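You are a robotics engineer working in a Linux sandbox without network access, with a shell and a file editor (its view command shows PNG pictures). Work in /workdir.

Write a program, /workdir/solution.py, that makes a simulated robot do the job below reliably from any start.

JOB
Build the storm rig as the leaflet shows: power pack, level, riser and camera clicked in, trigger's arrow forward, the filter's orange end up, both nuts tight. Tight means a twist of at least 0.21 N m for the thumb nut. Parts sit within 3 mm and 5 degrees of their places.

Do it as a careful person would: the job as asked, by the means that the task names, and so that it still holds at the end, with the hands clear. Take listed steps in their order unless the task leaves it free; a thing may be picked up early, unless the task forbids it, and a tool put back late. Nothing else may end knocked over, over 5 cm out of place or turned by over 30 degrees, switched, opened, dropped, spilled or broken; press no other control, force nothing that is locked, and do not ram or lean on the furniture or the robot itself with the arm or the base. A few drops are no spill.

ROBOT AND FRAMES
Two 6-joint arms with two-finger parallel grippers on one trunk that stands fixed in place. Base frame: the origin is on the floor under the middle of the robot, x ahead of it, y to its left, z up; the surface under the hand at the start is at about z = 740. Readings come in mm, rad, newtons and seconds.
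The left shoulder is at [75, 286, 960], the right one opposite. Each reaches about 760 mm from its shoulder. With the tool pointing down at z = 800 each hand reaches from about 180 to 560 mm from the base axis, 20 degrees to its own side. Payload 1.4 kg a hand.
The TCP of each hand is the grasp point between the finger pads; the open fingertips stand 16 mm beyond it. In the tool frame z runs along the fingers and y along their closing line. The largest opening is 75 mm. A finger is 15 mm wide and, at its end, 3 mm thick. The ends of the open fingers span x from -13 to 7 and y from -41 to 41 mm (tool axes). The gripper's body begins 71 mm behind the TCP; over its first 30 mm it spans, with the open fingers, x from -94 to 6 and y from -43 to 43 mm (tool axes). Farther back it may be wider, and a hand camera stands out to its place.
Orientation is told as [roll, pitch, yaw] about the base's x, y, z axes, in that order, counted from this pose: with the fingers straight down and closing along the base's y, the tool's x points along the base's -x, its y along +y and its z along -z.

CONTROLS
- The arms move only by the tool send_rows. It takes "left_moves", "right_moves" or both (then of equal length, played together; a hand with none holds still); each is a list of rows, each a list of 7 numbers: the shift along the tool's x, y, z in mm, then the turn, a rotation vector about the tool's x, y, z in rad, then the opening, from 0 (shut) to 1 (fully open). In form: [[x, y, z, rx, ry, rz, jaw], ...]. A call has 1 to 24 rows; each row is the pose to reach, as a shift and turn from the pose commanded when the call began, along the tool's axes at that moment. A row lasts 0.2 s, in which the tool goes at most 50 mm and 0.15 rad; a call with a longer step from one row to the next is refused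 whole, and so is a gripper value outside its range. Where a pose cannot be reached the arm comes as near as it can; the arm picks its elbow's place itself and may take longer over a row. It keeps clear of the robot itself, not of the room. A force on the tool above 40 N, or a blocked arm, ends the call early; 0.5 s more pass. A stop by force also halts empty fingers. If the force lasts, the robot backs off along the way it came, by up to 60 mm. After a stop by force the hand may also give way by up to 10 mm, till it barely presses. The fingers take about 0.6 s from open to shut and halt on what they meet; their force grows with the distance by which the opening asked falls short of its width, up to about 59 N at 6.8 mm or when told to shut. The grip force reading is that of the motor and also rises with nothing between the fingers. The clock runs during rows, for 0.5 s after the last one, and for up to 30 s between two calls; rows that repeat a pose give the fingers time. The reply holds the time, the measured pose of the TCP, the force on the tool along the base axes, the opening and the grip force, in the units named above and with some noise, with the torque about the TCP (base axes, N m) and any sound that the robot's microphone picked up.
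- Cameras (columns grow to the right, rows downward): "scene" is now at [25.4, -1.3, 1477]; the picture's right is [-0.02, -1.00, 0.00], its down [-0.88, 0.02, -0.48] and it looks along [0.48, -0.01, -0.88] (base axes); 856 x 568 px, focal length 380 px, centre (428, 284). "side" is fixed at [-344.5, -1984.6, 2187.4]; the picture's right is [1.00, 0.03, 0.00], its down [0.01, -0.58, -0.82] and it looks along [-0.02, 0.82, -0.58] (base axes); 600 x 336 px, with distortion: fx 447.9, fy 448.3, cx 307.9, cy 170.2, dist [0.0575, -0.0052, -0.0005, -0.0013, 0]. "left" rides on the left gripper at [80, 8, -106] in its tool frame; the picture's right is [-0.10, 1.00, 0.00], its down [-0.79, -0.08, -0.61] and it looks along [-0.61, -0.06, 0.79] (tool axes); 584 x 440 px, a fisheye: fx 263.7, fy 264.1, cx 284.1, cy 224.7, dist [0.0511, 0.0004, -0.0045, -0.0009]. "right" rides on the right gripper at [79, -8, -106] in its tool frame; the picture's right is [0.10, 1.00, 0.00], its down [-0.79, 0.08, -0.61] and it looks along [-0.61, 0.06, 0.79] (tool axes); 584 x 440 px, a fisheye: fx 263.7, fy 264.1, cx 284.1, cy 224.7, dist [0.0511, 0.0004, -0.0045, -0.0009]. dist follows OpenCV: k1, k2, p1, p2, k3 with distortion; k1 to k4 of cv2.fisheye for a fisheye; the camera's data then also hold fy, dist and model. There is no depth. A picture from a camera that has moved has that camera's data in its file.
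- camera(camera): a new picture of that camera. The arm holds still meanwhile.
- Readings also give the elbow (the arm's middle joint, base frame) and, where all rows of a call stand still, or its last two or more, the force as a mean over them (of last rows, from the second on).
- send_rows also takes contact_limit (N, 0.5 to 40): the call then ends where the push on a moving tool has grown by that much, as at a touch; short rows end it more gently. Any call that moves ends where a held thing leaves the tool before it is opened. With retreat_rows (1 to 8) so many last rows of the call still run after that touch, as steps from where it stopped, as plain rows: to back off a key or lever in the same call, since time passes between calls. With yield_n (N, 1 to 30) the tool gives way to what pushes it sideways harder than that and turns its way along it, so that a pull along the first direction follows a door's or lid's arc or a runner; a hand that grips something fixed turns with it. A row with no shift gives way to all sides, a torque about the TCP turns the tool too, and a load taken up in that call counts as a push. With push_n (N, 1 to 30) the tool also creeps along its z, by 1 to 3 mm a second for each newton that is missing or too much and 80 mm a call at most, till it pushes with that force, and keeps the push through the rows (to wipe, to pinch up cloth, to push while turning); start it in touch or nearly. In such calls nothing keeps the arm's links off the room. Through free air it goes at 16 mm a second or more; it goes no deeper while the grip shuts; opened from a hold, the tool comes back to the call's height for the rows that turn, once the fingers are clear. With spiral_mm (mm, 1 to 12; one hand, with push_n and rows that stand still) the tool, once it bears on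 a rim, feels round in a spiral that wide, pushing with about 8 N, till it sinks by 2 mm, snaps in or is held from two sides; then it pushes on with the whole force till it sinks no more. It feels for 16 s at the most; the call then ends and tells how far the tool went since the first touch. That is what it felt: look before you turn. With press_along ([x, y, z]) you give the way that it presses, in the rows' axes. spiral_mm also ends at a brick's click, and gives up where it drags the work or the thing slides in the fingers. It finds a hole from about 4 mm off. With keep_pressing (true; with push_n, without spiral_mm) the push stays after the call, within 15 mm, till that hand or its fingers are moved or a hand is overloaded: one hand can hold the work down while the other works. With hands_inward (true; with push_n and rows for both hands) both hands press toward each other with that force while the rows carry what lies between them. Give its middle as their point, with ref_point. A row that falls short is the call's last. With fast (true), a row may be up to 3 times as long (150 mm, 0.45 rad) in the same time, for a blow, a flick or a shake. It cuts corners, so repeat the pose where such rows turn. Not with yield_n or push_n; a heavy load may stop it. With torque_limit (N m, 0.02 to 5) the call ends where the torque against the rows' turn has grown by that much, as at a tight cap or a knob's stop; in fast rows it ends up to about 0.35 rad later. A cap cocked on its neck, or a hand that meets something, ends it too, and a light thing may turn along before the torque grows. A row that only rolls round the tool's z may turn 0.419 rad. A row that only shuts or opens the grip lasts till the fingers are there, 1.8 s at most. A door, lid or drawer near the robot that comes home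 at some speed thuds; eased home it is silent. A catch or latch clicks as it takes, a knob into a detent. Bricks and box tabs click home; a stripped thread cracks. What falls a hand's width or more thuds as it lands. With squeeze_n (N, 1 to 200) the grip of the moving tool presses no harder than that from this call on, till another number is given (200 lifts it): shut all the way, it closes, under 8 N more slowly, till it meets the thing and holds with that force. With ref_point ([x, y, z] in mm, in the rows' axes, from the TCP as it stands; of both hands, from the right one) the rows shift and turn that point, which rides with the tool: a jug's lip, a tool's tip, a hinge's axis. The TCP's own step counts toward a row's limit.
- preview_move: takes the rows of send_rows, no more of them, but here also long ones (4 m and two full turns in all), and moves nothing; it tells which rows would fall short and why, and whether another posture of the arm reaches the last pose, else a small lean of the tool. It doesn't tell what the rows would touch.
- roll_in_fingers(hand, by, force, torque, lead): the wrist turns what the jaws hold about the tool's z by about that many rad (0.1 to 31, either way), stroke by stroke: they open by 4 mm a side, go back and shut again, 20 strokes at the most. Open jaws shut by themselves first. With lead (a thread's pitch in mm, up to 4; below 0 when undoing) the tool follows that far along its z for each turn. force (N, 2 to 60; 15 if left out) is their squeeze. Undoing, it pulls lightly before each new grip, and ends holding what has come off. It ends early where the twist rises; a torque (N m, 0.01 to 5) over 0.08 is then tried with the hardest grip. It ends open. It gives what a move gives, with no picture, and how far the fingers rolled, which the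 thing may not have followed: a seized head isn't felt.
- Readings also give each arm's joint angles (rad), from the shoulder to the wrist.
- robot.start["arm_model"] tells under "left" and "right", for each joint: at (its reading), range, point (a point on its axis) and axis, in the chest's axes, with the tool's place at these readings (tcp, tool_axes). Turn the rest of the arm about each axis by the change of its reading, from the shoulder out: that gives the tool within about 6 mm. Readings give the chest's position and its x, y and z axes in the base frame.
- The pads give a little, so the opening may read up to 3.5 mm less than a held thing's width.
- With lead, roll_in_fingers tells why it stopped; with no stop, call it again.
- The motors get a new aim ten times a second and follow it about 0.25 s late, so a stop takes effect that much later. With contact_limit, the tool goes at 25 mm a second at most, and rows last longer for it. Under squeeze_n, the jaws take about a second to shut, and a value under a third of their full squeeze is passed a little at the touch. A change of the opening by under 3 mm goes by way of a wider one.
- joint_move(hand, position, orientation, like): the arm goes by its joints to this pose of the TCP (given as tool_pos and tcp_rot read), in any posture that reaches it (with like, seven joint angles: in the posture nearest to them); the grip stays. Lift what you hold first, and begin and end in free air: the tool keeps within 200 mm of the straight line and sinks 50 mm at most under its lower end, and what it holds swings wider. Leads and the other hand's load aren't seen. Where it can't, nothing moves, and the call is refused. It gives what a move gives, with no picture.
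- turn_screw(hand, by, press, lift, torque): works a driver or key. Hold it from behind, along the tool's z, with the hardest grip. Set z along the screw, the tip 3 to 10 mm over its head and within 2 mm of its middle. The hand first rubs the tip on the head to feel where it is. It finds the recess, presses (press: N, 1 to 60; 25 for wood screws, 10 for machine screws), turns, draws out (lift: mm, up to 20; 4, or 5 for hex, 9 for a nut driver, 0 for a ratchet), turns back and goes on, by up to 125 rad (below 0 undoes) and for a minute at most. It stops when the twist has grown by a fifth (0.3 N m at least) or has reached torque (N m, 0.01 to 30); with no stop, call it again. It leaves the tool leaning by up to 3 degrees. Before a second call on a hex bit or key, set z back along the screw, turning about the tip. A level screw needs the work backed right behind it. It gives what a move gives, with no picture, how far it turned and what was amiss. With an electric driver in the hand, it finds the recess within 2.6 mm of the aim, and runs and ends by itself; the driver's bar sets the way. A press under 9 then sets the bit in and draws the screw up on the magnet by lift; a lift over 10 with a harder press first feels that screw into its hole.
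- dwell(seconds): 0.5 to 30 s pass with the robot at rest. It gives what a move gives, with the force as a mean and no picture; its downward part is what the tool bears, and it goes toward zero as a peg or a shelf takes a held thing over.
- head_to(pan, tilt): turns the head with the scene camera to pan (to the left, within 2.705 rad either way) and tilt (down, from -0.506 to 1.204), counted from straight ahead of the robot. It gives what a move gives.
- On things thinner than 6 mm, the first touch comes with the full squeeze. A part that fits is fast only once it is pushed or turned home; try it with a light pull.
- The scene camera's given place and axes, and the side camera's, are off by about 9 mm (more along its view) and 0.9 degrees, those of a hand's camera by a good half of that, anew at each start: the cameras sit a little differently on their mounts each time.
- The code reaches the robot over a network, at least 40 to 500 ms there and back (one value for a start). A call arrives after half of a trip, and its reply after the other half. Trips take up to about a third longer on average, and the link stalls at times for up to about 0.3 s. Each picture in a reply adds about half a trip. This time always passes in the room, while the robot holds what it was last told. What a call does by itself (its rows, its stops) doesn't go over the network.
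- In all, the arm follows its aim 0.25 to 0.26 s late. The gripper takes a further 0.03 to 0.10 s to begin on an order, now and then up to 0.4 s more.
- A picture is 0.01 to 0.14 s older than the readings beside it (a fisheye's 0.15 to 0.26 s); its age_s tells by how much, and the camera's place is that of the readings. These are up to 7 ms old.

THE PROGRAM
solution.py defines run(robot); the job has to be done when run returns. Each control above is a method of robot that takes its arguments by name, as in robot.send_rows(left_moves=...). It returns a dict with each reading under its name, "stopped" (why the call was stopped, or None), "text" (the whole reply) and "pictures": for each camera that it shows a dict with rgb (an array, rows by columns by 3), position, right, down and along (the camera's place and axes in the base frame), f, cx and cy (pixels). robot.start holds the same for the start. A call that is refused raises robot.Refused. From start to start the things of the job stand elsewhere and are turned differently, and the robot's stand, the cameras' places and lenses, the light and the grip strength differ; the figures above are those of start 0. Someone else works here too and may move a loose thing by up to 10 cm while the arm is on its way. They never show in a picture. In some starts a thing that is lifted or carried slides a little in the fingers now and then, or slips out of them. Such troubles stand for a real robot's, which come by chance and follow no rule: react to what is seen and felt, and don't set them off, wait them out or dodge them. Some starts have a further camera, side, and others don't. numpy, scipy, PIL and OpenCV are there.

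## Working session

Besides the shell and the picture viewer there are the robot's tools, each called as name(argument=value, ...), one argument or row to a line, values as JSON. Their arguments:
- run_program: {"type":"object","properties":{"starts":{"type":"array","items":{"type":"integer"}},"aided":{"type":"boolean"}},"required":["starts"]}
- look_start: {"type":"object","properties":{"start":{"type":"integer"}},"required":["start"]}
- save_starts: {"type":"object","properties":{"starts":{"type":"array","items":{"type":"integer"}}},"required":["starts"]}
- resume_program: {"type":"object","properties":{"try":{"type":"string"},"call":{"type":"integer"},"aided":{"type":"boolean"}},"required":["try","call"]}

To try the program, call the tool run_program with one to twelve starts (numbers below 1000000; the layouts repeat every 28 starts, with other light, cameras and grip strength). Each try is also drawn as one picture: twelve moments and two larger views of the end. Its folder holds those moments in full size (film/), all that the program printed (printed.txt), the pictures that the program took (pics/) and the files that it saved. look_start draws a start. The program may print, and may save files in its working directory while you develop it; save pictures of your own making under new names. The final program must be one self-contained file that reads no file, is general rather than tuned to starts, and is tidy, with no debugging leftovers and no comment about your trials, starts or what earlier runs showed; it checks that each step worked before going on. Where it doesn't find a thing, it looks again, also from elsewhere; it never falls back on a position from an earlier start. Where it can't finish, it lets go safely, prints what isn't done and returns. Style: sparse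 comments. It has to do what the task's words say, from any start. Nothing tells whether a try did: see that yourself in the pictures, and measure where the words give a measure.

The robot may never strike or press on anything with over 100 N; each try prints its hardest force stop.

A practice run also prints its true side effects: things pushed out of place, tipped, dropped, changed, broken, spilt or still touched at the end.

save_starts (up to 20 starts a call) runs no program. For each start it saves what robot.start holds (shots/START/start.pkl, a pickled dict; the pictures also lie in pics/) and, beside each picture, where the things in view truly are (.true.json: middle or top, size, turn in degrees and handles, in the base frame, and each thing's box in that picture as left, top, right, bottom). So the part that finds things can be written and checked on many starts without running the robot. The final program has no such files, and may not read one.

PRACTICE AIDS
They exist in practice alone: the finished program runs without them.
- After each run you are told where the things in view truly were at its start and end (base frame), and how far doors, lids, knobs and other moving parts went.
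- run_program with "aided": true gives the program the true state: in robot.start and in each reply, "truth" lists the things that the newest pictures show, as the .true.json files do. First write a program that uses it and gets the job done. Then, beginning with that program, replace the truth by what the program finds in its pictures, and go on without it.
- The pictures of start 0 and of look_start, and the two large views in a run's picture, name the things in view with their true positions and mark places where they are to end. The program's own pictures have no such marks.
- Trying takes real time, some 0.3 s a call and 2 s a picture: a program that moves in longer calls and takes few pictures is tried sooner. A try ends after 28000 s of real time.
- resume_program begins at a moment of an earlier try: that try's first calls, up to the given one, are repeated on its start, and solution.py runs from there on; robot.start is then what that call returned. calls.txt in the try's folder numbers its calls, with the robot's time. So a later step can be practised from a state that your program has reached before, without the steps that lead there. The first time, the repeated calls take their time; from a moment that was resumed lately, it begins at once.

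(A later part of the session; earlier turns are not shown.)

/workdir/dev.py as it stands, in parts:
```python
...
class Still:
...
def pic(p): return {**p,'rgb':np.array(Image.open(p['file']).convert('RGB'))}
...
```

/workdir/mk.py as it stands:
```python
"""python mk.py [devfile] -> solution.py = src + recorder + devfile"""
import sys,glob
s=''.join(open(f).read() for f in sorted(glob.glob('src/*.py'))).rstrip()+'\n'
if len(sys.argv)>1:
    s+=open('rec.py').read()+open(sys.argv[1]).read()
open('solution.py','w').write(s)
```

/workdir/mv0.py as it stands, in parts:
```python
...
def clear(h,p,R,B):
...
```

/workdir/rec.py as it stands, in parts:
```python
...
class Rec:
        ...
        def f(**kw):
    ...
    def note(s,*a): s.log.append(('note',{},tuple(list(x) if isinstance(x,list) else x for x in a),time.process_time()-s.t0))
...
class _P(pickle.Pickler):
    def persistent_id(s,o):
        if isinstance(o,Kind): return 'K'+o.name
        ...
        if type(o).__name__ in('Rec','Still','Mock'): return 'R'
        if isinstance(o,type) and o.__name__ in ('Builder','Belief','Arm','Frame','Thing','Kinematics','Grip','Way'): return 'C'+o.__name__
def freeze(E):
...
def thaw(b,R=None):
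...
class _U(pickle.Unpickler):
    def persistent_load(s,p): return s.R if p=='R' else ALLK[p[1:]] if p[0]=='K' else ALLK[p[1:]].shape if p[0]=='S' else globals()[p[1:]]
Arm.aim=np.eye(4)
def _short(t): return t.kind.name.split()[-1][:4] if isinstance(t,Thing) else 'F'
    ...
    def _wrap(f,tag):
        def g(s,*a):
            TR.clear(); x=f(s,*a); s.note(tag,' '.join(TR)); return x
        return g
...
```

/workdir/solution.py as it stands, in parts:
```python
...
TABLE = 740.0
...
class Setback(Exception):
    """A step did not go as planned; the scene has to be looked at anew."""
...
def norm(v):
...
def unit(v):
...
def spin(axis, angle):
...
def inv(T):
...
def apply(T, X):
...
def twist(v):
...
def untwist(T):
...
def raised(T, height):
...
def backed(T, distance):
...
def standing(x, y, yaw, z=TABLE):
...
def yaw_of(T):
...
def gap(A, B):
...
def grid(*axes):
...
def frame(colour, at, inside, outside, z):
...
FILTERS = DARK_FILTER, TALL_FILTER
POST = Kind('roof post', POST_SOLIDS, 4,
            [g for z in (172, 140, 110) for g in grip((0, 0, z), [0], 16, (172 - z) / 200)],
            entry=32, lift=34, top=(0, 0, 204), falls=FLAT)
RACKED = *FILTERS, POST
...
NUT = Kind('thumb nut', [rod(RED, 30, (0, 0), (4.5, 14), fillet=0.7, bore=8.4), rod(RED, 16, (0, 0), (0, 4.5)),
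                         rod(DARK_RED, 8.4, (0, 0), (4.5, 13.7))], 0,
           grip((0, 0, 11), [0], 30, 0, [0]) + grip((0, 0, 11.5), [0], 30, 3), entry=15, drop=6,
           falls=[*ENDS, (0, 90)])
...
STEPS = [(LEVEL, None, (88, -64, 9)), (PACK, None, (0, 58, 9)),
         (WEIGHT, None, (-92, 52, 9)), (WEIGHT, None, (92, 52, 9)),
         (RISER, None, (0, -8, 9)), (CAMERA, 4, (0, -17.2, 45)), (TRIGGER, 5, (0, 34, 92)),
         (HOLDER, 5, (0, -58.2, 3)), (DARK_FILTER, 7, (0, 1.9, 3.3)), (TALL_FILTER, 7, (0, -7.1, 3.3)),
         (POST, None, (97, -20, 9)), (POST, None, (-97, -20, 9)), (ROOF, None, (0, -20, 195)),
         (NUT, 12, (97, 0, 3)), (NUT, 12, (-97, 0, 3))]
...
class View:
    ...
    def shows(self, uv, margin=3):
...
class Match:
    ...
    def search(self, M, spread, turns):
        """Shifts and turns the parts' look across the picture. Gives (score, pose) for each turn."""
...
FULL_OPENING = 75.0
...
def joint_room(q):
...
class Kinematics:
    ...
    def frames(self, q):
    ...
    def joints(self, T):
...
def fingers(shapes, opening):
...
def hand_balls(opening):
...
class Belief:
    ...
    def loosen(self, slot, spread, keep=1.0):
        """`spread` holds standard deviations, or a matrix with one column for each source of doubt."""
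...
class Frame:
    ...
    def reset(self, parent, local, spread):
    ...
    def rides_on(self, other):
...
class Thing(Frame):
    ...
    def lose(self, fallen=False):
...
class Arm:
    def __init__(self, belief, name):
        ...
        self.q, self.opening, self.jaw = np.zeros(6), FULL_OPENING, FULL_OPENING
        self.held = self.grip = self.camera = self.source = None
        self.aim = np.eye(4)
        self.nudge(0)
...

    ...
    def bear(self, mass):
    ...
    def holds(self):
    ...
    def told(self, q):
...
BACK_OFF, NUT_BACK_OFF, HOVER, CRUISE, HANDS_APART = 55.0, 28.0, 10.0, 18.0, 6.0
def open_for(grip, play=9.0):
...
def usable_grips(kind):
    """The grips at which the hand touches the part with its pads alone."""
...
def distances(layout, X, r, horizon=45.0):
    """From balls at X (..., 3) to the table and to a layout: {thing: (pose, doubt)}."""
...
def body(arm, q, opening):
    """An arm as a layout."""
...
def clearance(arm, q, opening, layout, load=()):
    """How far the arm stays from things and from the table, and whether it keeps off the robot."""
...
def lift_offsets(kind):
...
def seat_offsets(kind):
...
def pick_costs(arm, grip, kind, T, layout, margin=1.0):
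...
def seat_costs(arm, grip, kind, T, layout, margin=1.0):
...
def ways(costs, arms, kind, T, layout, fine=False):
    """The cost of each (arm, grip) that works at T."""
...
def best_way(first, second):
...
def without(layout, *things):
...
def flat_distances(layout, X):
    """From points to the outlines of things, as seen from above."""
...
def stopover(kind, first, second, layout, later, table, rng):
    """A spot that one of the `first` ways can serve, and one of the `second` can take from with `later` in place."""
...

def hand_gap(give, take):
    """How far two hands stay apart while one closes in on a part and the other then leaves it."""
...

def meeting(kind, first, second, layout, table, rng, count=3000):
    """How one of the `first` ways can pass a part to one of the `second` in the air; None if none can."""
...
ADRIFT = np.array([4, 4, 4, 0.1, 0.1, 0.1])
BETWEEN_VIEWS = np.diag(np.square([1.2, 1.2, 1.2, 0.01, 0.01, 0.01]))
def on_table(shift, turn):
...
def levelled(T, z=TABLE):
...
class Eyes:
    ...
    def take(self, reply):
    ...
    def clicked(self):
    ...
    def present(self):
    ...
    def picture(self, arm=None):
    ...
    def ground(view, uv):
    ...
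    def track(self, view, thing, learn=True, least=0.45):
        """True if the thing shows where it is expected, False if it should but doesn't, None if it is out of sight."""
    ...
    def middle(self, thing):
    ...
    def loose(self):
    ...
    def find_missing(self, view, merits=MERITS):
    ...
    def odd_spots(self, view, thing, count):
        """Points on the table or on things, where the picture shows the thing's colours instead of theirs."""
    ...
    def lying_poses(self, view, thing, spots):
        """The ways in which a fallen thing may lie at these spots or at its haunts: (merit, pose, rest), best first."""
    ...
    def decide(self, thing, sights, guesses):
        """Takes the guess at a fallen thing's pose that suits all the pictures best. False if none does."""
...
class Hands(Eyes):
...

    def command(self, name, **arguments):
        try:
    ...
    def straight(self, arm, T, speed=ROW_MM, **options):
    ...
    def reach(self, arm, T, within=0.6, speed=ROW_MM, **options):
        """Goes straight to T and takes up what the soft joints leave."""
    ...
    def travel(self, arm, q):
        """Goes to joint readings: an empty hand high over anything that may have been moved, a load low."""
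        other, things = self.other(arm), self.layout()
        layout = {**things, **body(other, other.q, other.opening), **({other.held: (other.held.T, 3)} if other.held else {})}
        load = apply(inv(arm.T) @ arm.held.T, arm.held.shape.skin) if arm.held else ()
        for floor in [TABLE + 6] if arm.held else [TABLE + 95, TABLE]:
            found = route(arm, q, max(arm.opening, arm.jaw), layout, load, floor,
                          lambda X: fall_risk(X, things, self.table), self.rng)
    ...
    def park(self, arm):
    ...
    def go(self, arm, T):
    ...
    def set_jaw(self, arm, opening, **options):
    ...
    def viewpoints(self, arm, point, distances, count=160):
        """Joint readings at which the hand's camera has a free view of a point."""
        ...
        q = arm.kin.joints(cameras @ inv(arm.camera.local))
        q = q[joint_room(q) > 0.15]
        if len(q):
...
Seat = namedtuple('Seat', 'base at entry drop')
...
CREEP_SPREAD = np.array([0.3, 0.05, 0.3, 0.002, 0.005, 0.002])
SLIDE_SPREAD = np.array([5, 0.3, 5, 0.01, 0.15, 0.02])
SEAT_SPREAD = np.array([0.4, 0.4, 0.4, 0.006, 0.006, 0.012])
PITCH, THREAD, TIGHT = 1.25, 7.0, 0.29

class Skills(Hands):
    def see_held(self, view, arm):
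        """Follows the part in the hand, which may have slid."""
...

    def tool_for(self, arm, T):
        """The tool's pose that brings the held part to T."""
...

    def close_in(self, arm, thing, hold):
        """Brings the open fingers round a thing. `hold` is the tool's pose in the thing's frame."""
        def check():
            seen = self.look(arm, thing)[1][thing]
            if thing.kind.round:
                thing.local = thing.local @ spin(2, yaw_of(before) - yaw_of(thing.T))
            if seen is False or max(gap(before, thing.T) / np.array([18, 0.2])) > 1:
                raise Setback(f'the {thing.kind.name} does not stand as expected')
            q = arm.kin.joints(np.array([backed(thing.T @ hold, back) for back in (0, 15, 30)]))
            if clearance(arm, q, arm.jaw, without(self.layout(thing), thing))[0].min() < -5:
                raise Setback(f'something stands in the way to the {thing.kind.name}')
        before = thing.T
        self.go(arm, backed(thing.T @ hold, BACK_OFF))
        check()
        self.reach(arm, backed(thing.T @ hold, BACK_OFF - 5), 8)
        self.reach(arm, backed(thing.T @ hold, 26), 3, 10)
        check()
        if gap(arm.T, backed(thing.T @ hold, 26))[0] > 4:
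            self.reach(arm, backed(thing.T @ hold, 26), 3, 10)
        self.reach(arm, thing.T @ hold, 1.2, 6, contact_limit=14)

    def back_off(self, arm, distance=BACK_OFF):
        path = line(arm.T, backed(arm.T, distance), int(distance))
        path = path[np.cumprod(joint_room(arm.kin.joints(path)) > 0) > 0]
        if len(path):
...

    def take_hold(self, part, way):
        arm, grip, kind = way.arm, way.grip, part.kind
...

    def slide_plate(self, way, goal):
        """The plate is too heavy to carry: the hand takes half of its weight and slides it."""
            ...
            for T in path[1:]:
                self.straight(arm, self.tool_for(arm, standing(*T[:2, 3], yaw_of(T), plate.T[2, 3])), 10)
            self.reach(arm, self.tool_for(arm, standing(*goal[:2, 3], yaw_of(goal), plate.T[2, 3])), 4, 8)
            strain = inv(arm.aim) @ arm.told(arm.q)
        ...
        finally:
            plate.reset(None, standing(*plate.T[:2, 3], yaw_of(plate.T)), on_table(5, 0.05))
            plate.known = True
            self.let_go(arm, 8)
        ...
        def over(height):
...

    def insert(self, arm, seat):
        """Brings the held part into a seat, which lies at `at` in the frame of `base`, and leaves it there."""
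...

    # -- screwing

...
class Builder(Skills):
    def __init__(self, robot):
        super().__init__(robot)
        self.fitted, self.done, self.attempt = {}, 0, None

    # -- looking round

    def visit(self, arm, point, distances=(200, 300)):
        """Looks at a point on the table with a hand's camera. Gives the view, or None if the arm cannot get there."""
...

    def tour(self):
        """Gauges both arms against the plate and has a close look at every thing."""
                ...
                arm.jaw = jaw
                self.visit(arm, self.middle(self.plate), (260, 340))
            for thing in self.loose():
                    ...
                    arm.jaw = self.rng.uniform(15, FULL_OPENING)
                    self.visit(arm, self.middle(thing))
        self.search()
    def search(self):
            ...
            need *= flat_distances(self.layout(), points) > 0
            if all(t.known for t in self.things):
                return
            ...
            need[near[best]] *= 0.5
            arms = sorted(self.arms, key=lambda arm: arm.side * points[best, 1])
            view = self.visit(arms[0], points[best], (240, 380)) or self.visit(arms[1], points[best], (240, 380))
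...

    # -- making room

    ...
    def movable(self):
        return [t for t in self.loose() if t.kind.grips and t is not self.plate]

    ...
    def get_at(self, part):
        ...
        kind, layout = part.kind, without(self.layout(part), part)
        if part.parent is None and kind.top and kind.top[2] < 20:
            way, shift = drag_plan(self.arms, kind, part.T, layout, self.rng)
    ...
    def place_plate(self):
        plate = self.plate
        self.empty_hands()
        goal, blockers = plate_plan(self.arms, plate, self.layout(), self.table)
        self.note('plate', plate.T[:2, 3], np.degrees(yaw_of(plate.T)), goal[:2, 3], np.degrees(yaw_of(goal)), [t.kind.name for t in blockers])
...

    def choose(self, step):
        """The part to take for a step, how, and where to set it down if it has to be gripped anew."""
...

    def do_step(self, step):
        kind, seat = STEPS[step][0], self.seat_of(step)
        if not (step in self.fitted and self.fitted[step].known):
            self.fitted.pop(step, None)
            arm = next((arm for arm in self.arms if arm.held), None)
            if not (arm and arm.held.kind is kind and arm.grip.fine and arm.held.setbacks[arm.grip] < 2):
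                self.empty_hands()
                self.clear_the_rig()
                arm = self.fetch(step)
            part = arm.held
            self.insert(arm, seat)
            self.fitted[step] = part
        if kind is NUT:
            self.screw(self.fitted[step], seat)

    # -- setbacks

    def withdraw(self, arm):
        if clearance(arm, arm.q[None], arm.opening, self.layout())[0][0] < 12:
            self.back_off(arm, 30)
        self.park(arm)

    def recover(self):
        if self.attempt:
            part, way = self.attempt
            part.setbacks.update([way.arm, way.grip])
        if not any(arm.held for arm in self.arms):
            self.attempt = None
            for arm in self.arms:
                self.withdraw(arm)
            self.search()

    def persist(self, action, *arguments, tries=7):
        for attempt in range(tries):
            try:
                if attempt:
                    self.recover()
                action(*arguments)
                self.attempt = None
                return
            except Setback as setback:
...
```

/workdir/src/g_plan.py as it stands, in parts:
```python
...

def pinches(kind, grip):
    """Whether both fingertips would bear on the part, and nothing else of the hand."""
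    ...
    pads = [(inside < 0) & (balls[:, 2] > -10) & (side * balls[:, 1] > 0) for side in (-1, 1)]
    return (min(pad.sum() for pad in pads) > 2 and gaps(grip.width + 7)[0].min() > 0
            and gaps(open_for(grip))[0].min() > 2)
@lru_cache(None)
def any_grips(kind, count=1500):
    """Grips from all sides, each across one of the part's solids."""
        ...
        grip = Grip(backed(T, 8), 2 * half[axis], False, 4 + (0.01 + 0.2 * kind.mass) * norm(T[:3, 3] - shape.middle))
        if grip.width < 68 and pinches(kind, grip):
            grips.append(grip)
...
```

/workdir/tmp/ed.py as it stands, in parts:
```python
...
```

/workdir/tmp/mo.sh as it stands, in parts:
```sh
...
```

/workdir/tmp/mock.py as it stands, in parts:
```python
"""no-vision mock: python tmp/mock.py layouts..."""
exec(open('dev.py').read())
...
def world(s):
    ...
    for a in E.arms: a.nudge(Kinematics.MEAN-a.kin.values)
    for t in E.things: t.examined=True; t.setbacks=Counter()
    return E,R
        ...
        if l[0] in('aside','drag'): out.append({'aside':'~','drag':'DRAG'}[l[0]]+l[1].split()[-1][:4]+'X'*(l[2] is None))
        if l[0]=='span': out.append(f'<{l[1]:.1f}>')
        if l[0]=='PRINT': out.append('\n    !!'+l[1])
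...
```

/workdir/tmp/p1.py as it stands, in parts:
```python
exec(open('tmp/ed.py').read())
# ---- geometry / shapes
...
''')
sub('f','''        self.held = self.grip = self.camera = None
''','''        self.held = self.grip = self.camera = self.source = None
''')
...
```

```bash
cd /workdir && cat > tmp/p3.py <<'EOF'
exec(open('tmp/ed.py').read())
sub('g','def pinches(kind, grip):','def pinches(kind, grip, slack=7):')
sub('g','gaps(grip.width + 7)[0]','gaps(grip.width + slack)[0]')
sub('g','grip.width < 68 and pinches(kind, grip):','grip.width < 68 and pinches(kind, grip, 1.5):')
sub('g','def any_grips(kind, count=1500)','def any_grips(kind, count=3000)')
sub('rec.py','Arm.aim=np.eye(4)','Arm.aim=np.eye(4); Thing.fallen=False; Thing.misses=0; Thing.haunts=[]')
EOF
python tmp/p3.py; cat > tmp/hs2.py <<'EOF'
exec(open('tmp/hs.py').read().split("if __name__")[0])
for run in sys.argv[1:]:
    last=None
    for state,c,r,nxt in states(run):
        if 'held' not in nxt: continue
        E=thaw(state,Still(None)); arm={a.name:a for a in E.arms}[c]; part=arm.held
        first=last is None or last[0] is not part.kind or r['no']-last[1]>9; last=part.kind,r['no']
        if not first: continue
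        v=E.view(pic(r['pictures'][c]),arm)
        match,(M,spread)=E.match(v,part),E.expected(v,part)
        S=np.diag(np.square([.8,.8,.8,.008,.008,.008]))
        out=[]
        for d in (-EZ@part.T[:3,:3], EZ@part.local[:3,:3]):
            out.append(' '.join('%2.0f'%(100*E.fit(match,M@pose(s*d),S).merit) for s in (-3,0,2,4,6,8,10,12,14)))
        print(run[-1],'%3d'%r['no'],short(part),'%2.0f'%np.degrees(lean_of(arm.T@TOOL_DOWN)),'%2.0f'%(100*E.fit(match,M,spread).merit),'|',' | '.join(out),flush=True)
EOF
(python tmp/hs2.py 026_start2 026_start5 026_start4 > tmp/a.txt &  python tmp/hs2.py 026_start3 026_start8 > tmp/b.txt; wait); cat tmp/a.txt tmp/b.txt
```

```text
2  54 nut  1 75 | 73 76 76 75 75  7  9  7  8 | 73 76 76 75 75 10  9  8  8
2  70 leve  0 56 | 56 56 55 58 60  9 10 12 15 | 56 56 55 59 61 11 10 11 15
2 100 pack 50 67 | 77 65 64 25 27 26 14 13 14 | 77 65 59 58 40 28 27 24 22
2 131 weig 20 75 | 73 74 75  4  5  6  8  9 12 | 69 74 75 76 75 26  2 10  8
2 186 weig 44 58 | 18 58 58  6  5  5  4  4  5 | 55 58 58 57 55  4  4  4  5
2 225 rise 10 70 | 69 69 69 25 25 20 19 19  8 | 69 69 69 70 25 25 20 20 17
2 254 came 18 57 | 35 57 57 53 23 24 14 15 15 | 56 57 58 59 27 24 24 20 14
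2 282 trig 19 64 | 17 24 63 64 64 64 66 23 15 | 17 24 63 64 64 65 64 65 20
2 307 hold  0 65 | 65 68 67 65 65 54 51 48 46 | 67 68 67 66 64 55 52 48 47
2 335 filt  0 75 | 75 75 75 74 74 74 73 73 73 | 75 75 75 74 74 74 73 73 73
2 360 filt 10 78 | 75 77 77 77 79 77 76 77 76 | 77 77 77 77 77 78 77 77 76
2 393 post 60 55 | 54 53 55 54 54 50 48 46 46 | 56 53 55 56 55 56 56 53 52
2 420 post 20 80 | 80 81 82 80 81 80 80 78 78 | 81 81 82 83 83 82 83 82 83
2 450 roof 37 49 | 26 45 45 47 47 48 44 38  7 | 28 45 48 45 45 45 43 38 35
2 485 nut  0 64 | 60 64 64 64 65 65 14 12 10 | 54 64 64 64 65 65 14 10 10
2 620 nut  0 61 | 60 61 61 13  9 11  9 10  8 | 60 61 61 12  9 11  9 10  9
5  53 leve  0 57 | 60 57 57 60  7 12 12 14 11 | 60 57 58 60  8 11 12 14 13
5  89 nut  0 64 | 63 64 63 47  7  7  6  4  5 | 63 64 62 52  7  7  6  4  4
5 105 pack  1 68 | 66 66 67 67 58 60 56 45 14 | 65 66 67 67 58 59 56 54 16
5 157 pack  1 62 | 63 61 60 59 56 58 56 56 52 | 63 61 60 59 55 58 56 56 52
5 189 weig 30 69 | 47 64 66  8  9 12 12 10  7 | 50 64 66 69 52  6  4  5  5
5 227 weig 43 64 | 19 62 63 62 13 23 20 10  8 | 16 62 63 64 63 45  6 12 12
5 252 rise  0 59 | 55 57 59 62 20 21 11 10 10 | 55 57 59 62 20 21 11 11  9
5 284 came  2 50 | 50 50 39 35 39 38 38 32 29 | 51 50 38 33 38 38 36 33 30
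5 319 trig  0 19 | 14 18 22 23 66 64 63 63 62 | 14 18 22 22 66 64 63 63 62
4  38 nut  0 72 | 73 72 72 72  3  4  7  8  7 | 73 72 72 72 16  4  7  8  7
4  91 leve 30 53 | 54 55  7  9  7  5  7  6  6 | 53 55 55 11 12 11  9  9  3
4 146 pack 45 82 | 47 53 53 31 30 13 12 11  9 | 84 53 53 31 30 30 30 13  7
4 178 pack 19 47 | 22 36 48 46 46 46 46 27 24 | 25 36 46 44 46 45 45 46 40
4 238 pack  9 34 | 27 35 35 35 34 20 15 17 16 | 28 35 35 35 35 23 14 14 15
3  39 roof 10 82 | 82 82 82 82 82 82 48 35 11 | 82 82 82 82 82 82 75 47 11
3  78 nut  1 57 | 56 56 56 56 56 12  7  8 10 | 56 56 56 56 56  7  6  7  7
3  96 leve  0 60 | 60 60 59 64 10 13 13 14 14 | 60 60 59 64  8 13 13 14 14
3 122 pack 20 64 | 34 62 61 30 30 32 31 17 18 | 63 62 62 30 29 29 30 31 27
3 141 pack 10 76 | 75 75 75 75 57 57 35 28 25 | 74 75 75 75 58 54 52 34 23
3 173 weig  1 73 | 50 73 74 74 74 75 64 45  7 | 50 73 74 74 75 75 73 45  9
3 250 weig 48 75 | 17 77 78 78  8 12 10  6  6 | 19 77 78 79 79 78  6  8 11
3 267 weig  1 71 | 68 70 71 72 76 49 10  8 12 | 68 70 71 72 77 50 10  8 12
3 299 rise  0 59 | 26 58 60 60 53 42 18 15 15 | 26 58 60 60 53 38 17 15 15
3 329 came 11 54 | 54 55 54 43 41 36 41 41 37 | 55 55 55 41 39 36 30 39 37
3 361 trig 32 71 | 44 44 44 29 13 12  4  5  5 | 46 44 44 40 23 14 10  8  7
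3 375 trig 20 62 | 62 62 62 64 49 17  8 11 10 | 62 62 62 63 64 29 10  6  6
3 418 hold 19 54 | 48 53 55 49 46 48 42 42 42 | 51 53 54 50 48 46 43 41 40
3 451 filt 20 87 | 88 87 85 84 82 82 80 75 70 | 88 87 86 87 86 86 86 86 87
3 480 filt 30 68 | 67 70 68 67 66 65 64 62 60 | 68 70 68 67 67 68 67 67 67
3 512 post 30 73 | 73 72 74 73 74 73 74 71 71 | 75 72 73 74 74 73 73 74 73
3 543 post 20 69 | 68 70 71 74 73 73 73 73 68 | 68 70 71 73 74 74 75 75 74
3 633 post 30 77 | 76 77 77 76 72 72 72 71 69 | 77 77 77 76 75 75 74 75 75
3 664 roof 20 79 | 69 79 79 78 78 78 69 51 18 | 79 79 78 77 78 66 64 48 30
3 705 nut  0 62 | 62 62 63 63 63 51  8 10 13 | 62 62 63 63 63 53  8 11 12
3 837 nut  1 61 | 61 61 60 60  8  6  6  9 10 | 61 61 60 60  9  7  8  9 11
8  38 nut 12 33 | 32 32 32 32 34 21 21 22 16 | 32 32 32 33 35 22  8  4  6
8  53 leve 11 56 | 58 56 56 56 16 19 22 19 20 | 58 56 56 14 10 14 21 25 24
8 112 trig 10 62 | 62 62 63 63 47 17 14 12  9 | 62 62 63 63 63 19 15 11 10
8 132 pack 41 66 | 73 77 76 72 39 34 32 25 21 | 63 77 76 75 71 65 49 36 34
8 149 pack  1 57 | 39 52 53 54 56 49 48 56 55 | 39 52 53 54 56 50 51 57 55
8 184 weig  0 72 | 67 69 72 74 11  6  8 10 11 | 67 69 72 74 13  6  8 10 11
8 220 weig 20 79 | 73 78 79 10  9  5  7  8  9 | 71 78 79 80 79  5  3  3  7
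8 251 rise  9 67 | 68 66 61 43 30 12 11 13 13 | 68 66 65 44 32 18 10 14 14
8 269 rise  0 66 | 30 63 63 62 60 52 15 13 11 | 30 63 63 62 60 52 15 13 11
8 295 came  2 58 | 57 57 57 57 58 47 26 30 28 | 57 57 57 57 58 53 32 31 28
8 314 came  0 53 | 53 54 52 54 45 35 33 29 18 | 52 54 52 54 45 35 34 29 18
8 346 trig 10 63 | 63 63 64 64 65 31 11  9  7 | 62 63 64 64 65 62 12  9  7
8 376 hold  0 76 | 72 75 74 74 57 36 38 36 43 | 74 75 74 74 56 40 35 36 44
8 409 filt 10 84 | 84 84 83 83 82 80 77 76 75 | 84 84 84 84 83 82 82 81 80
8 435 filt 10 89 | 91 89 87 87 85 83 79 78 76 | 90 89 88 87 87 86 84 82 81
8 466 post 30 78 | 78 79 79 80 78 80 69 70 70 | 78 79 78 80 80 80 72 70 72
```

```bash
cd /workdir && cat > tmp/p4.py <<'EOF'
exec(open('tmp/ed.py').read())
sub('f','''        self.held = self.grip = self.camera = self.source = None
        self.aim = np.eye(4)''','''        self.held = self.grip = self.camera = None
        self.aim, self.failures = np.eye(4), 0''')
# ---- hands
sub('i','''    def command(''','''    def obstacles(self, arm, base=None):
        other = self.other(arm)
        return {**self.layout(base), **body(other, other.q, other.opening), **({other.held: (other.held.T, 3)} if other.held else {})}

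    def command(''')
sub('i','''        other, things = self.other(arm), self.layout()
        layout = {**things, **body(other, other.q, other.opening), **({other.held: (other.held.T, 3)} if other.held else {})}
''','''        things = self.layout()
''')
sub('i','max(arm.opening, arm.jaw), layout, load, floor,','max(arm.opening, arm.jaw), self.obstacles(arm), load, floor,')
between('i','''        q = q[joint_room(q) > 0.15]''',None,'''        sight = point + np.linspace(0.12, 0.8, 30)[:, None] * (cameras[:, None, :3, 3] - point)
        layout = {thing: (T, 0) for thing, (T, _) in self.layout().items()}
        hidden = (distances(layout, sight, 0) < 5).any(1)
        things, table, own = clearance(arm, q, FULL_OPENING, self.layout())
        free = (joint_room(q) > 0.15) & (things > 22) & (table > 45) & (own > 10)
        return q[free & ~hidden] if (free & ~hidden).any() else q[free]


''')
# ---- skills
between('j','SLIDE_SPREAD =','SEAT_SPREAD','SLIDE_SPREAD = np.array([3, 0.3, 3, 0.01, 0.08, 0.02])\n')
between('j','    def see_held(','    def tool_for','''    def see_held(self, view, arm, slid):
        """Follows the part in the hand; with `slid` it is also looked for farther down in the fingers."""
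        part = arm.held
        self.belief.loosen(arm.grasp.slot, CREEP_SPREAD)
        if slid:
            match, (M, spread) = self.match(view, part), self.expected(view, part)
            downs = unit(np.array([EZ, -EZ @ arm.T[:3, :3] * (1, 0, 1)]))
            shifts = np.vstack([np.zeros(3), *(length * downs for length in (4, 8, 12, 16))])
            merits = [self.fit(match, inv(view.camera.T) @ arm.T @ pose(shift) @ inv(arm.T) @ part.T,
                               BETWEEN_VIEWS / 2).merit for shift in shifts]
            if max(merits) > max(merits[0], self.fit(match, M, spread).merit - 0.1) + 0.18:
                arm.grasp.local = pose(shifts[np.argmax(merits)]) @ arm.grasp.local
                self.belief.loosen(arm.grasp.slot, SLIDE_SPREAD)
                self.note('slid', shifts[np.argmax(merits)], np.round(merits, 2).tolist())
        if self.track(view, part, least=0.3) is False and slid:
            self.belief.loosen(arm.grasp.slot, SLIDE_SPREAD)
            self.track(view, part)

    def watch(self, arm, base=None, held=True, slid=False):
        """Looks at the part in the hand and at what it is to meet."""
        before = base and base.T
        view, _ = self.look(arm, *filter(None, [base]))
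        if held:
            self.see_held(view, arm, slid)
        if base and (base not in self.present() or norm(base.T[:3, 3] - before[:3, 3]) > 15):
            raise Setback(f'the {base.kind.name} does not stand as expected')

''')
between('j','    def close_in(','    def back_off','''    def close_in(self, arm, thing, hold):
        """Brings the open fingers round a thing. `hold` is the tool's pose in the thing's frame."""
        def check():
            seen = self.look(arm, thing)[1][thing]
            if thing.kind.round:
                thing.local = thing.local @ spin(2, yaw_of(inv(thing.T) @ before))
            if seen is False and not self.other(arm).held or max(gap(before, thing.T) / np.array([18, 0.25])) > 1:
                raise Setback(f'the {thing.kind.name} does not stand as expected')
            q = arm.kin.joints(backed(thing.T @ hold, np.array([0, 15, 30])))
            if clearance(arm, q, arm.jaw, without(self.obstacles(arm, thing), thing))[0].min() < -5:
                raise Setback(f'something stands in the way to the {thing.kind.name}')
        before = thing.T
        self.go(arm, backed(thing.T @ hold, BACK_OFF))
        check()
        self.reach(arm, backed(thing.T @ hold, BACK_OFF - 5), 8)
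        self.reach(arm, backed(thing.T @ hold, 26), 3, 10)
        check()
        if gap(arm.T, backed(thing.T @ hold, 26))[0] > 4:
            self.reach(arm, backed(thing.T @ hold, 26), 3, 10)
        if self.straight(arm, thing.T @ hold, 6, contact_limit=14):
            self.straight(arm, backed(arm.T, 5), 6)
        self.reach(arm, thing.T @ hold, 1.3, 6, contact_limit=14)

''')
between('j','    def take_hold(','    def slide_plate','''    def take_hold(self, part, way, hold=None):
        arm, grip, kind = way.arm, way.grip, part.kind
        if hold is None:
            hold = self.best_twin(pick_costs, arm, grip, kind, part.T, without(self.layout(part), part)) @ grip.T
        arm.jaw, arm.grip = open_for(grip), grip
        self.close_in(arm, part, hold)
        offset = untwist(inv(arm.T) @ part.T @ hold) * (1, 0, 1, 0, 1, 0)
        self.set_jaw(arm, 0)
        if not arm.holds():
            self.let_go(arm, 9)
            raise Setback(f'the fingers did not get hold of the {kind.name}')
        arm.held, arm.aim, arm.failures = part, arm.told(arm.q), 0
        sure = grip.fine and isinstance(part.parent, (Thing, type(None))) and not part.fallen
        arm.grasp.reset(arm, twist(offset), GRIP_SPREAD * (1 if sure else (2, 2, 2, 5, 3, 5)))
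        part.reset(arm.grasp, inv(hold), np.zeros(6))
        arm.bear(kind.mass)

    def pick(self, part, way):
        kind, seated = part.kind, part.rides_on(self.plate)
        self.take_hold(part, way)
        part.haunts = [part.T]
        lift = part.T[:3, :3] @ seat_offsets(kind)[2] if seated else lift_offsets(kind)[-1]
        self.reach(way.arm, pose(lift) @ way.arm.T, 4, 8)

    def put_down(self, arm, spot):
        part = arm.held
        spot = spot @ self.held_twin(pick_costs, arm, spot)
        self.go(arm, self.tool_for(arm, raised(spot, 22)))
        self.watch(arm, slid=True)
        if flat_distances(self.layout(part), apply(spot, part.shape.skin)).min() < -2:
            raise Setback(f'the spot for the {part.kind.name} is not free')
        self.reach(arm, self.tool_for(arm, raised(spot, 5)), 2, 8)
        if self.straight(arm, self.tool_for(arm, raised(spot, -5)), 3, contact_limit=5) and (part.T - spot)[2, 3] > 3:
            self.press(arm, -EZ, 4)
        part.fallen = lean_of(spot) > 0.05
        if part.fallen:
            part.reset(None, spot, ADRIFT)
        else:
            part.reset(None, levelled(part.T), on_table(3, 0.04))
        part.setbacks.clear()
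        self.let_go(arm, 8)
        if self.look(arm, part)[1][part] is False:
            part.lose(fallen=True)
            raise Setback(f'the {part.kind.name} did not stay as it was set down')

    def pass_on(self, plan):
        """One hand takes a part over from the other."""
        giver = plan.give.arm
        self.go(giver, self.tool_for(giver, plan.T))
        self.watch(giver, slid=True)
        self.take_hold(giver.held, plan.take, plan.hold)
        self.let_go(giver, 9)

''')
sub('j','plate.reset(None, standing(*plate.T[:2, 3], yaw_of(plate.T)), on_table(5, 0.05))\n            plate.known = True','plate.reset(None, levelled(plate.T), on_table(5, 0.05))\n            plate.known, plate.fallen = True, False')
sub('j','self.tool_for(arm, standing(*T[:2, 3], yaw_of(T), plate.T[2, 3]))','self.tool_for(arm, levelled(T, plate.T[2, 3]))')
sub('j','self.tool_for(arm, standing(*goal[:2, 3], yaw_of(goal), plate.T[2, 3]))','self.tool_for(arm, levelled(goal, plate.T[2, 3]))')
between('j','    def insert(','    # -- screwing','''    def engage(self, arm, seat, twin, aside):
        """One try at working the held part into its seat, aimed `aside` of the middle."""
        kind, (base, at, entry, drop) = arm.held.kind, seat
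        depth, out, plain = norm(entry), unit(entry), kind not in FILTERS

        def tool(distance, up=0.0):
            return self.tool_for(arm, base.T @ at @ pose(distance * out + up * EZ + aside) @ twin)
        # A filter is seen edge-on, and only against a bright ground. That a long part has slid hardly shows.
        self.go(arm, pose((0 if plain else -30) * base.T[:3, 1]) @ tool(depth + HOVER, 10))
        self.sounds.clear()
        self.watch(arm, base, slid=True)
        if not plain:
            self.reach(arm, tool(depth + HOVER, 10), 3, 10)
        spare = 3.5 * (kind in RACKED)
        for height, within, speed in ((6, 1.5, 8), (3, 0.9, 4)):
            self.reach(arm, tool(depth + height + spare), within, speed)
            self.watch(arm, base, plain)
        self.note('aimed', (inv(base.T @ at) @ arm.held.T)[:3, 3])
        self.reach(arm, tool(depth + 2.5 + spare), 0.9, 4)
        self.straight(arm, tool(drop - 2), 3, contact_limit=6)
        touch = short_of(seat, arm.held)
        self.note('lowered', (inv(base.T @ at) @ arm.held.T)[:3, 3])
        if touch > max(mouth_of(seat), drop + 3):
            self.press(arm, -base.T[:3, :3] @ out, 10, spiral_mm=3)
            self.note('spiral', (inv(base.T @ at) @ arm.held.T)[:3, 3])
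        if not (drop or self.clicked() or short_of(seat, arm.held) > mouth_of(seat)):
            self.press(arm, -base.T[:3, :3] @ out, 12, 8)
        self.watch(arm, base, plain)
        self.note('seen', (inv(base.T @ at) @ arm.held.T)[:3, 3])
        if short_of(seat, arm.held) > depth + 1 and out[2]:
            arm.grasp.local = pose((touch - depth) * -EZ @ arm.T[:3, :3]) @ arm.grasp.local

    def insert(self, arm, seat):
        """Brings the held part into a seat, which lies at `at` in the frame of `base`, and leaves it there."""
        part, (base, at, entry, drop) = arm.held, seat
        twin, out = self.held_twin(seat_costs, arm, base.T @ at, base), unit(entry)
        part.haunts[1:] = [base.T @ at @ pose(share * entry) @ twin for share in (0, 0.5, 1)]
        for attempt in range(4):
            self.engage(arm, seat, twin, np.cross(out, self.rng.normal(size=3)) * 0.5 * (attempt > 1))
            short = short_of(seat, part)
            if self.clicked() or short < max(drop + 4, mouth_of(seat) * (attempt > 0)):
                self.set_seated(part, seat)
                self.let_go(arm, distance=NUT_BACK_OFF if part.kind is NUT else BACK_OFF)
                return self.finish(arm, part, seat, short > drop + 3)
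            self.reach(arm, pose((norm(entry) + HOVER - short) * base.T[:3, :3] @ out) @ arm.T, 4, 8)
        raise Setback(f'the {part.kind.name} did not go home')

    def set_seated(self, part, seat):
        out, short = unit(seat.entry), short_of(seat, part) * (part.kind is NUT)
        twin = min(part.kind.twins, key=lambda twin: gap(seat.base.T @ seat.at @ twin, part.T)[1])
        part.reset(seat.base, seat.at @ pose(short * out) @ twin, SEAT_SPREAD + 1.5 * np.r_[out, 0, 0, 0])
        part.fallen = False

    def finish(self, arm, part, seat, doubtful):
        """Checks a part that has been left in its seat, and presses it home if need be."""
        kind, seen = part.kind, self.look(arm, part)[1][part]
        self.note('left', (inv(seat.base.T @ seat.at) @ part.T)[:3, 3], self.sounds, seen)
        if kind.top and (not self.clicked() if kind.clicks else doubtful or seen is False or short_of(seat, part) > 2):
            self.press_home(arm, part)
            seen = self.look(arm, part)[1][part]
            self.note('pressed home', (inv(seat.base.T @ seat.at) @ part.T)[:3, 3], self.sounds, seen)
        if kind.clicks and self.clicked():
            return
        if seen is False:
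            part.lose(fallen=True)
        if kind.clicks or seen is False or kind is not NUT and short_of(seat, part) > 3:
            raise Setback(f'the {kind.name} is not home')

''')
sub('j','''class Skills(Hands):''','''def short_of(seat, part):
    return (inv(seat.base.T @ seat.at) @ part.T)[:3, 3] @ unit(seat.entry)


def mouth_of(seat):
    """How far short of its seat a part has surely entered."""
    return 0.9 * norm(seat.entry) - 3


def lies_in(seat, part):
    T = inv(seat.base.T @ seat.at) @ part.T
    return (short_of(seat, part) < mouth_of(seat) and norm(np.cross(T[:3, 3], unit(seat.entry))) < 4
            and gap(part.kind.twins, T)[1].min() < 0.2)


class Skills(Hands):''')
# ---- job
between('k','    def visit(','    def tour(','''    def busy(self):
        return next((arm for arm in self.arms if arm.held), None)

    # -- looking round

    def visit(self, arms, point, distances=(200, 300), eyes=()):
        """Looks at a point with a hand's camera, from another side than `eyes`. Gives the view; None if no arm can."""
        def cost(option):
            arm, q = option
            side = unit(apply(arm.kin.frames(q)[3], arm.camera.local[:3, 3]) - point)
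            return norm(q - arm.q) + 12 * max((side @ unit(eye - point) for eye in eyes), default=0)
        options = [(arm, q) for arm in arms for q in self.viewpoints(arm, point, distances)[:30 if eyes else 6]]
        for arm, q in sorted(options, key=cost)[:3]:
            try:
                self.park(self.other(arm))
                self.travel(arm, q)
            except NoWay:
                continue
            return self.look(arm)[0]
        return None

''')
sub('k','''        self.fitted, self.done, self.attempt = {}, 0, None

    # -- looking round

''','''        self.fitted, self.done, self.attempt = {}, 0, None

''')
sub('k','self.visit(arm, self.middle(self.plate)','self.visit([arm], self.middle(self.plate)')
sub('k','self.visit(arm, self.middle(thing))','self.visit([arm], self.middle(thing))')
sub('k','if all(t.known for t in self.things):','if all(t.known or t.fallen for t in self.things):')
between('k','            arms = sorted(self.arms, key=lambda arm: arm.side * points','    # -- making room','''            view = self.visit(self.arms, points[best], (240, 380))
            if view:
                self.find_missing(view, [0.6])

    def retrieve(self, part):
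        """Looks for a part that has fallen: where the head's picture hints at it, under the hand, then all over."""
        head, fall = self.picture(), np.r_[self.middle(part)[:2], TABLE + 10]
        spots = self.odd_spots(head, part, 5)
        hints = [apply(T, part.shape.middle) for merit, T, _ in self.lying_poses(head, part, spots)[:1] if merit > 0.45]
        rest = grid(np.arange(self.table[0, 0] + 40, 680, 150), np.arange(*self.table[:, 1], 150), [TABLE + 10])
        rest = rest[np.argsort(norm(rest - fall))[:12]]
        visited = []
        for point in [*hints, fall, fall, *spots, *rest]:
            if sum(norm(point - earlier) < 70 for earlier, _ in visited) > (point is fall):
                continue
            view = self.visit(self.arms, point, (190, 300), [eye for earlier, eye in visited if norm(point - earlier) < 70])
            if view:
                visited.append((point, view.camera.T[:3, 3]))
                guesses = self.lying_poses(view, part, self.odd_spots(view, part, 4))
                self.note('guesses', point, [(round(m, 2), apply(T, part.shape.middle).round().tolist(), round(np.degrees(lean_of(T)))) for m, T, _ in guesses[:3]])
                if guesses and guesses[0][0] > 0.33 and self.inspect(part, view, guesses):
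                    return

    def inspect(self, part, view, guesses):
        """Makes out from several sides how a fallen part lies."""
        part.reset(None, guesses[0][1], 3 * ADRIFT)
        point, near = self.middle(part), 110 + 1.3 * part.shape.reach
        sights, eyes, guesses = [], [], guesses[:3]
        try:
            for again in (False, True, True):
                if again:
                    part.known = True
                    view = self.visit(self.arms, point, (near, near + 70), eyes)
                    guesses += self.lying_poses(view, part, [point - part.shape.reach / 3 * EZ * (part.kind is not POST)])[:3] if view else []
                if view:
                    sights.append((self.match(view, part), inv(view.camera.T)))
                    eyes.append(view.camera.T[:3, 3])
        finally:
            part.known = False
        if self.decide(part, sights, guesses):
            return True
        part.not_at.append(point[:2])
        return False

''')
between('k','    def choose(','    def do_step','''    def seat_ways(self, step, part):
        base, at, _, _ = self.seat_of(step)
        return ways(seat_costs, self.arms, part.kind, base.T @ at, without(self.layout(base), part), True)

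    def passing(self, part, first, second):
        """A meeting of the hands that leads on: to a `second` way, to one that can set the part upright, or to any."""
        kind, layout = part.kind, without(self.layout(), part)
        grips = usable_grips(kind) + any_grips(kind)[:300]
        upright = {(arm, grip): 3 + grip.cost for arm in self.arms for grip in grips if sets_upright(kind, grip)}
        plan = meeting(kind, first, {**upright, **second}, layout, self.table, self.rng)
        if plan is None:
            goals = sorted(second, key=second.get)[:8]
            helpers = {(self.other(arm), grip): 8 + grip.cost for grip in grips[-150:] for arm, goal in goals
                       if hand_gap(grip, goal) > HANDS_APART + 3}
            plan = meeting(kind, first, helpers, layout, self.table, self.rng)
        return plan

    def choose(self, step):
        """The part to take for a step, how, and where to set it down if it has to be gripped anew."""
        kind, options = STEPS[step][0], []
        for part in self.candidates(step):
            layout = without(self.layout(part), part)
            first, second = self.pick_ways(part, layout), self.seat_ways(step, part)
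            way = best_way(first, second)
            if way:
                options.append((way.cost, part, way, None))
            if kind not in RACKED and (way is None or way.cost > 4):
                other, spot = stopover(kind, first, second, layout, {}, self.table, self.rng)
                if other:
                    options.append((other.cost + 2, part, other, spot))
                way = way or other
            if way is None and first and second:
                plan = self.passing(part, first, second)
                if plan:
                    options.append((plan.cost + 6, part, plan.give, None))
        return min(options, key=lambda option: option[0], default=[None] * 4)[1:]

    def take_for(self, step):
        name = STEPS[step][0].name
        if not self.candidates(step):
            raise Setback(f'no {name} is in sight')
        part, way, spot = self.choose(step)
        if way:
            self.note('step', step, name, way.arm.name, np.degrees(lean_of(way.grip.T @ TOOL_DOWN)).round(), round(way.cost, 1), spot is not None)
            self.take_up(part, way)
            if spot is not None:
                self.put_down(way.arm, spot)
        elif not any(self.get_at(part) for part in self.candidates(step)):
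            raise Setback(f'there is no way to bring a {name} to its place')

    def regrip(self, arm, step):
        """Sets the held part down to take it anew, or passes it to the other hand."""
        part = arm.held
        first, second = {(arm, self.actual_grip(arm)): 0}, self.seat_ways(step, part)
        if part.kind not in RACKED:
            spot = stopover(part.kind, first, second, self.layout(part), {}, self.table, self.rng)[1]
            if spot is not None:
                return self.put_down(arm, spot)
        plan = self.passing(part, first, second)
        if plan is None:
            raise Setback(f'the {part.kind.name} cannot be gripped anew')
        self.note('pass', part.kind.name, plan.take.arm.name, plan.T[:3, 3], round(plan.cost, 1), plan.take.grip.fine)
        self.pass_on(plan)

    def fetch(self, step):
        """Gets the step's part into a hand, with a grip that serves at its seat."""
        kind, (base, at, _, _) = STEPS[step][0], self.seat_of(step)
        if not self.busy():
            self.clear_the_rig()
        for _ in range(9):
            arm = self.busy()
            if arm is None:
                self.take_for(step)
            elif arm.held.kind is not kind or arm.failures > 1:
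                self.put_back(arm)
            elif arm.grip.fine and np.isfinite(seat_costs(arm, self.actual_grip(arm), kind, base.T @ at, self.layout(base), 0).min()):
                return arm
            else:
                self.regrip(arm, step)
        raise Setback(f'the {kind.name} cannot be gripped as its place asks')

    def put_back(self, arm):
        """Returns the held part to its stand, to a free spot on the table, or to where it lay."""
        part, kind, grip = arm.held, arm.held.kind, self.actual_grip(arm)
        if kind in RACKED:
            stand, local = part.rack
            if np.isfinite(pick_costs(arm, grip, kind, stand.T @ local, self.layout(stand), 0).min()):
                return self.insert(arm, Seat(stand, local, (kind.lift - 8) * EZ, 0.0))
            return self.put_down(arm, part.haunts[0])
        spot = stopover(kind, {(arm, grip): 0}, self.easy_ways(kind), self.layout(part), self.rig_for(part),
                        self.table, self.rng)[1]
        self.put_down(arm, part.haunts[0] if spot is None else spot)

    def adopt(self, part, step):
        """Takes a part that has fallen into its seat as put there."""
        seat, found = self.seat_of(step), self.seat_ways(step, part)
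        arm, grip = min(found, key=found.get)
        twin = self.best_twin(seat_costs, arm, grip, part.kind, seat.base.T @ seat.at, without(self.layout(seat.base), part))
        self.go(arm, backed(raised(seat.base.T @ seat.at, max(0, short_of(seat, part))) @ twin @ grip.T, NUT_BACK_OFF + 15))
        doubtful = short_of(seat, part) > 2
        self.set_seated(part, seat)
        self.finish(arm, part, seat, doubtful)

''')
between('k','    def do_step','    def persist','''    def do_step(self, step):
        seat = self.seat_of(step)
        if not (step in self.fitted and self.fitted[step].known):
            self.fitted.pop(step, None)
            part = next((t for t in self.candidates(step) if t.fallen and t.parent is None and lies_in(seat, t)), None)
            if part and not self.busy() and self.seat_ways(step, part):
                self.adopt(part, step)
            else:
                arm = self.fetch(step)
                part = arm.held
                self.insert(arm, seat)
            self.fitted[step] = part
        if STEPS[step][0] is NUT:
            self.screw(self.fitted[step], seat)

    # -- setbacks

    def withdraw(self, arm):
        if clearance(arm, arm.q[None], arm.opening, self.obstacles(arm))[0][0] < 12:
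            self.back_off(arm, 30)
        self.park(arm)

    def recover(self, thorough):
        """Takes the hands away and looks at everything. `thorough`: what is missing may have been knocked over."""
        if self.busy():
            self.busy().failures += 1
            return
        if self.attempt:
            part, way = self.attempt
            part.setbacks.update([way.arm, way.grip])
            if part.known and part not in self.fitted.values() and (part.fallen or part.setbacks.total() == 6):
                part.haunts = [part.T]
                part.lose(fallen=True)
        self.attempt = None
        for arm in self.arms:
            self.withdraw(arm)
        self.search()
        for part in self.things:
            if not part.known and part.kind.rests and (part.fallen or thorough):
                self.retrieve(part)

''')
sub('k','''                    self.recover()''','''                    self.recover(attempt > 1)''')
sub('k','tries=7','tries=9')
sub('k','''        self.empty_hands()
        goal''','''        if self.busy():
            self.put_back(self.busy())
        goal''')
sub('k',"if part.parent is None and kind.top and kind.top[2] < 20:","if part.parent is None and not part.fallen and kind.top and kind.top[2] < 20:")
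sub('k',"return [t for t in self.loose() if t.kind.grips and t is not self.plate]","return [t for t in self.loose() if t.kind.grips and t is not self.plate and not t.fallen]")
sub('g','def hand_gap(','''def sets_upright(kind, grip):
    balls = hand_balls(open_for(grip))
    return kind not in RACKED and grip.T[2, 2] < -0.85 and (apply(grip.T, balls[:, :3])[:, 2] - balls[:, 3]).min() > 2.5


def hand_gap(''')
sub('rec.py',"def g(s,*a):\n            TR.clear(); x=f(s,*a)","def g(s,*a,**k):\n            TR.clear(); x=f(s,*a,**k)")
sub('rec.py','Thing.haunts=[]','Thing.haunts=[]; Arm.failures=0')
sub('rec.py',"('Builder',","('Seat','Builder',")
sub('tmp/mock.py',"t.setbacks=Counter()","t.setbacks=Counter(); t.rack=(t.parent,t.local); t.haunts=[]")
sub('tmp/mock.py',"        if l[0]=='span'","        if l[0]=='pass': out.append(f'PASS{l[2][0]}{l[4]:.0f}')\n        if l[0]=='span'")
EOF
python tmp/p4.py; python mk.py; python -m pyflakes solution.py; bash tmp/mo.sh 0 1 19 7
```

```text
Traceback (most recent call last):
  File "/workdir/tmp/mock.py", line 57, in <module>
    E.attempt=None; E.swing_clear(); E.persist(E.place_plate)
                                     ~~~~~~~~~^^^^^^^^^^^^^^^
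  File "/workdir/src/k_job.py", line 338, in persist
    action(*arguments)
    ~~~~~~^^^^^^^^^^^^
  File "/workdir/src/k_job.py", line 168, in place_plate
    if not (part.known and self.shift_aside(part, {**swept, **self.rig_for(part, goal)})):
                           ~~~~~~~~~~~~~~~~^^^^^^^^^^^^^^^^^^^^^^^^^^^^^^^^^^^^^^^^^^^^^
  File "/workdir/src/k_job.py", line 125, in shift_aside
    self.take_up(part, way)
    ~~~~~~~~~~~~^^^^^^^^^^^
  File "/workdir/src/k_job.py", line 116, in take_up
    self.pick(part, way)
    ~~~~~~~~~^^^^^^^^^^^
  File "/workdir/src/j_skills.py", line 125, in pick
    self.take_hold(part, way)
    ~~~~~~~~~~~~~~^^^^^^^^^^^
  File "/workdir/src/j_skills.py", line 111, in take_hold
    self.close_in(arm, part, hold)
    ~~~~~~~~~~~~~^^^^^^^^^^^^^^^^^
  File "/workdir/src/j_skills.py", line 84, in close_in
    check()
    ~~~~~^^
  File "/workdir/src/j_skills.py", line 80, in check
    if clearance(arm, q, arm.jaw, without(self.obstacles(arm, thing), thing))[0].min() < -5:
                                  ~~~~~~~^^^^^^^^^^^^^^^^^^^^^^^^^^^^^^^^^^^
  File "/workdir/src/g_plan.py", line 181, in without
    return {t: place for t, place in layout.items() if not any(t.rides_on(thing) for thing in things)}
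                                                           ~~~^^^^^^^^^^^^^^^^^^^^^^^^^^^^^^^^^^^^^^^
  File "/workdir/src/g_plan.py", line 181, in <genexpr>
    return {t: place for t, place in layout.items() if not any(t.rides_on(thing) for thing in things)}
                                                               ^^^^^^^^^^
AttributeError: 'Ghost' object has no attribute 'rides_on'
Traceback (most recent call last):
  File "/workdir/tmp/mock.py", line 57, in <module>
    E.attempt=None; E.swing_clear(); E.persist(E.place_plate)
                                     ~~~~~~~~~^^^^^^^^^^^^^^^
  File "/workdir/src/k_job.py", line 338, in persist
    action(*arguments)
    ~~~~~~^^^^^^^^^^^^
  File "/workdir/src/k_job.py", line 174, in place_plate
    self.slide_plate(way, goal)
    ~~~~~~~~~~~~~~~~^^^^^^^^^^^
  File "/workdir/src/j_skills.py", line 162, in slide_plate
    self.take_hold(plate, way)
    ~~~~~~~~~~~~~~^^^^^^^^^^^^
  File "/workdir/src/j_skills.py", line 111, in take_hold
    self.close_in(arm, part, hold)
    ~~~~~~~~~~~~~^^^^^^^^^^^^^^^^^
  File "/workdir/src/j_skills.py", line 84, in close_in
    check()
    ~~~~~^^
  File "/workdir/src/j_skills.py", line 80, in check
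    if clearance(arm, q, arm.jaw, without(self.obstacles(arm, thing), thing))[0].min() < -5:
                                  ~~~~~~~^^^^^^^^^^^^^^^^^^^^^^^^^^^^^^^^^^^
  File "/workdir/src/g_plan.py", line 181, in without
    return {t: place for t, place in layout.items() if not any(t.rides_on(thing) for thing in things)}
                                                           ~~~^^^^^^^^^^^^^^^^^^^^^^^^^^^^^^^^^^^^^^^
  File "/workdir/src/g_plan.py", line 181, in <genexpr>
    return {t: place for t, place in layout.items() if not any(t.rides_on(thing) for thing in things)}
                                                               ^^^^^^^^^^
AttributeError: 'Ghost' object has no attribute 'rides_on'
python3.13: No module named pyflakes
```

```bash
cd /workdir && python - <<'EOF'
exec(open('tmp/ed.py').read())
sub('g','''    return {t: place for t, place in layout.items() if not any(t.rides_on(thing) for thing in things)}''','''    return {t: place for t, place in layout.items() if isinstance(t, Ghost) or not any(map(t.rides_on, things))}''')
EOF
bash tmp/mo.sh 0 1 19 7
```

```text
0  (381,-42,-95)->(340,-20,-60)~nut ~nut 
    !!Setback: there is no free way for the left arm. (381,-42,-95)->(340,-20,-60) lev:r0 pac:r26[11]> pac:r0 wei:r30 wei:l44 
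    !!Setback: there is no free way for the left arm. wei:l38 
    !!Setback: there is no free way for the left arm. ris:r10 cam:r0 tri:r12> tri:r10 hol:r0 fil:r0 fil:r10 pos:l30 pos:l20 roo:l20 nut:l0> nut:r0 <4.2> nut:l0 <4.2> | 258c 2229r 124p 110s
19  (324,-294,93)->(300,-180,93) lev:r0 pac:r0[8]> pac:r0 wei:r10 wei:r44 ris:r0 cam:r0 tri:r20 hol:r30 fil:r10 fil:r20 pos:l20 pos:r30 roo:r10 
    !!Setback: there is no free way for the right arm. nut:r44[8]> nut:r0 <4.3> 
    !!Setback: there is no way to bring a thumb nut to its place. 
    !!Setback: there is no way to bring a thumb nut to its place. | 230c 2029r 109p 62s
1  (353,-58,-91)->(320,-80,-75) lev:l20 pac:r10 wei:l0 wei:l30 
    !!Setback: there is no free way for the left arm. 
    !!Setback: there is no free way for the left arm. wei:l30 
    !!Setback: there is no free way for the left arm. 
    !!Setback: there is no free way for the left arm. | 69c 572r 30p 60s
7  (456,-106,-90)->(391,-20,-90)~roof ~roofX 
    !!Setback: the rain roof cannot be shifted. (456,-106,-90)->(391,-20,-90)~roof ~roofX 
    !!Setback: the rain roof cannot be shifted. | 2c 44r 0p 95s
```

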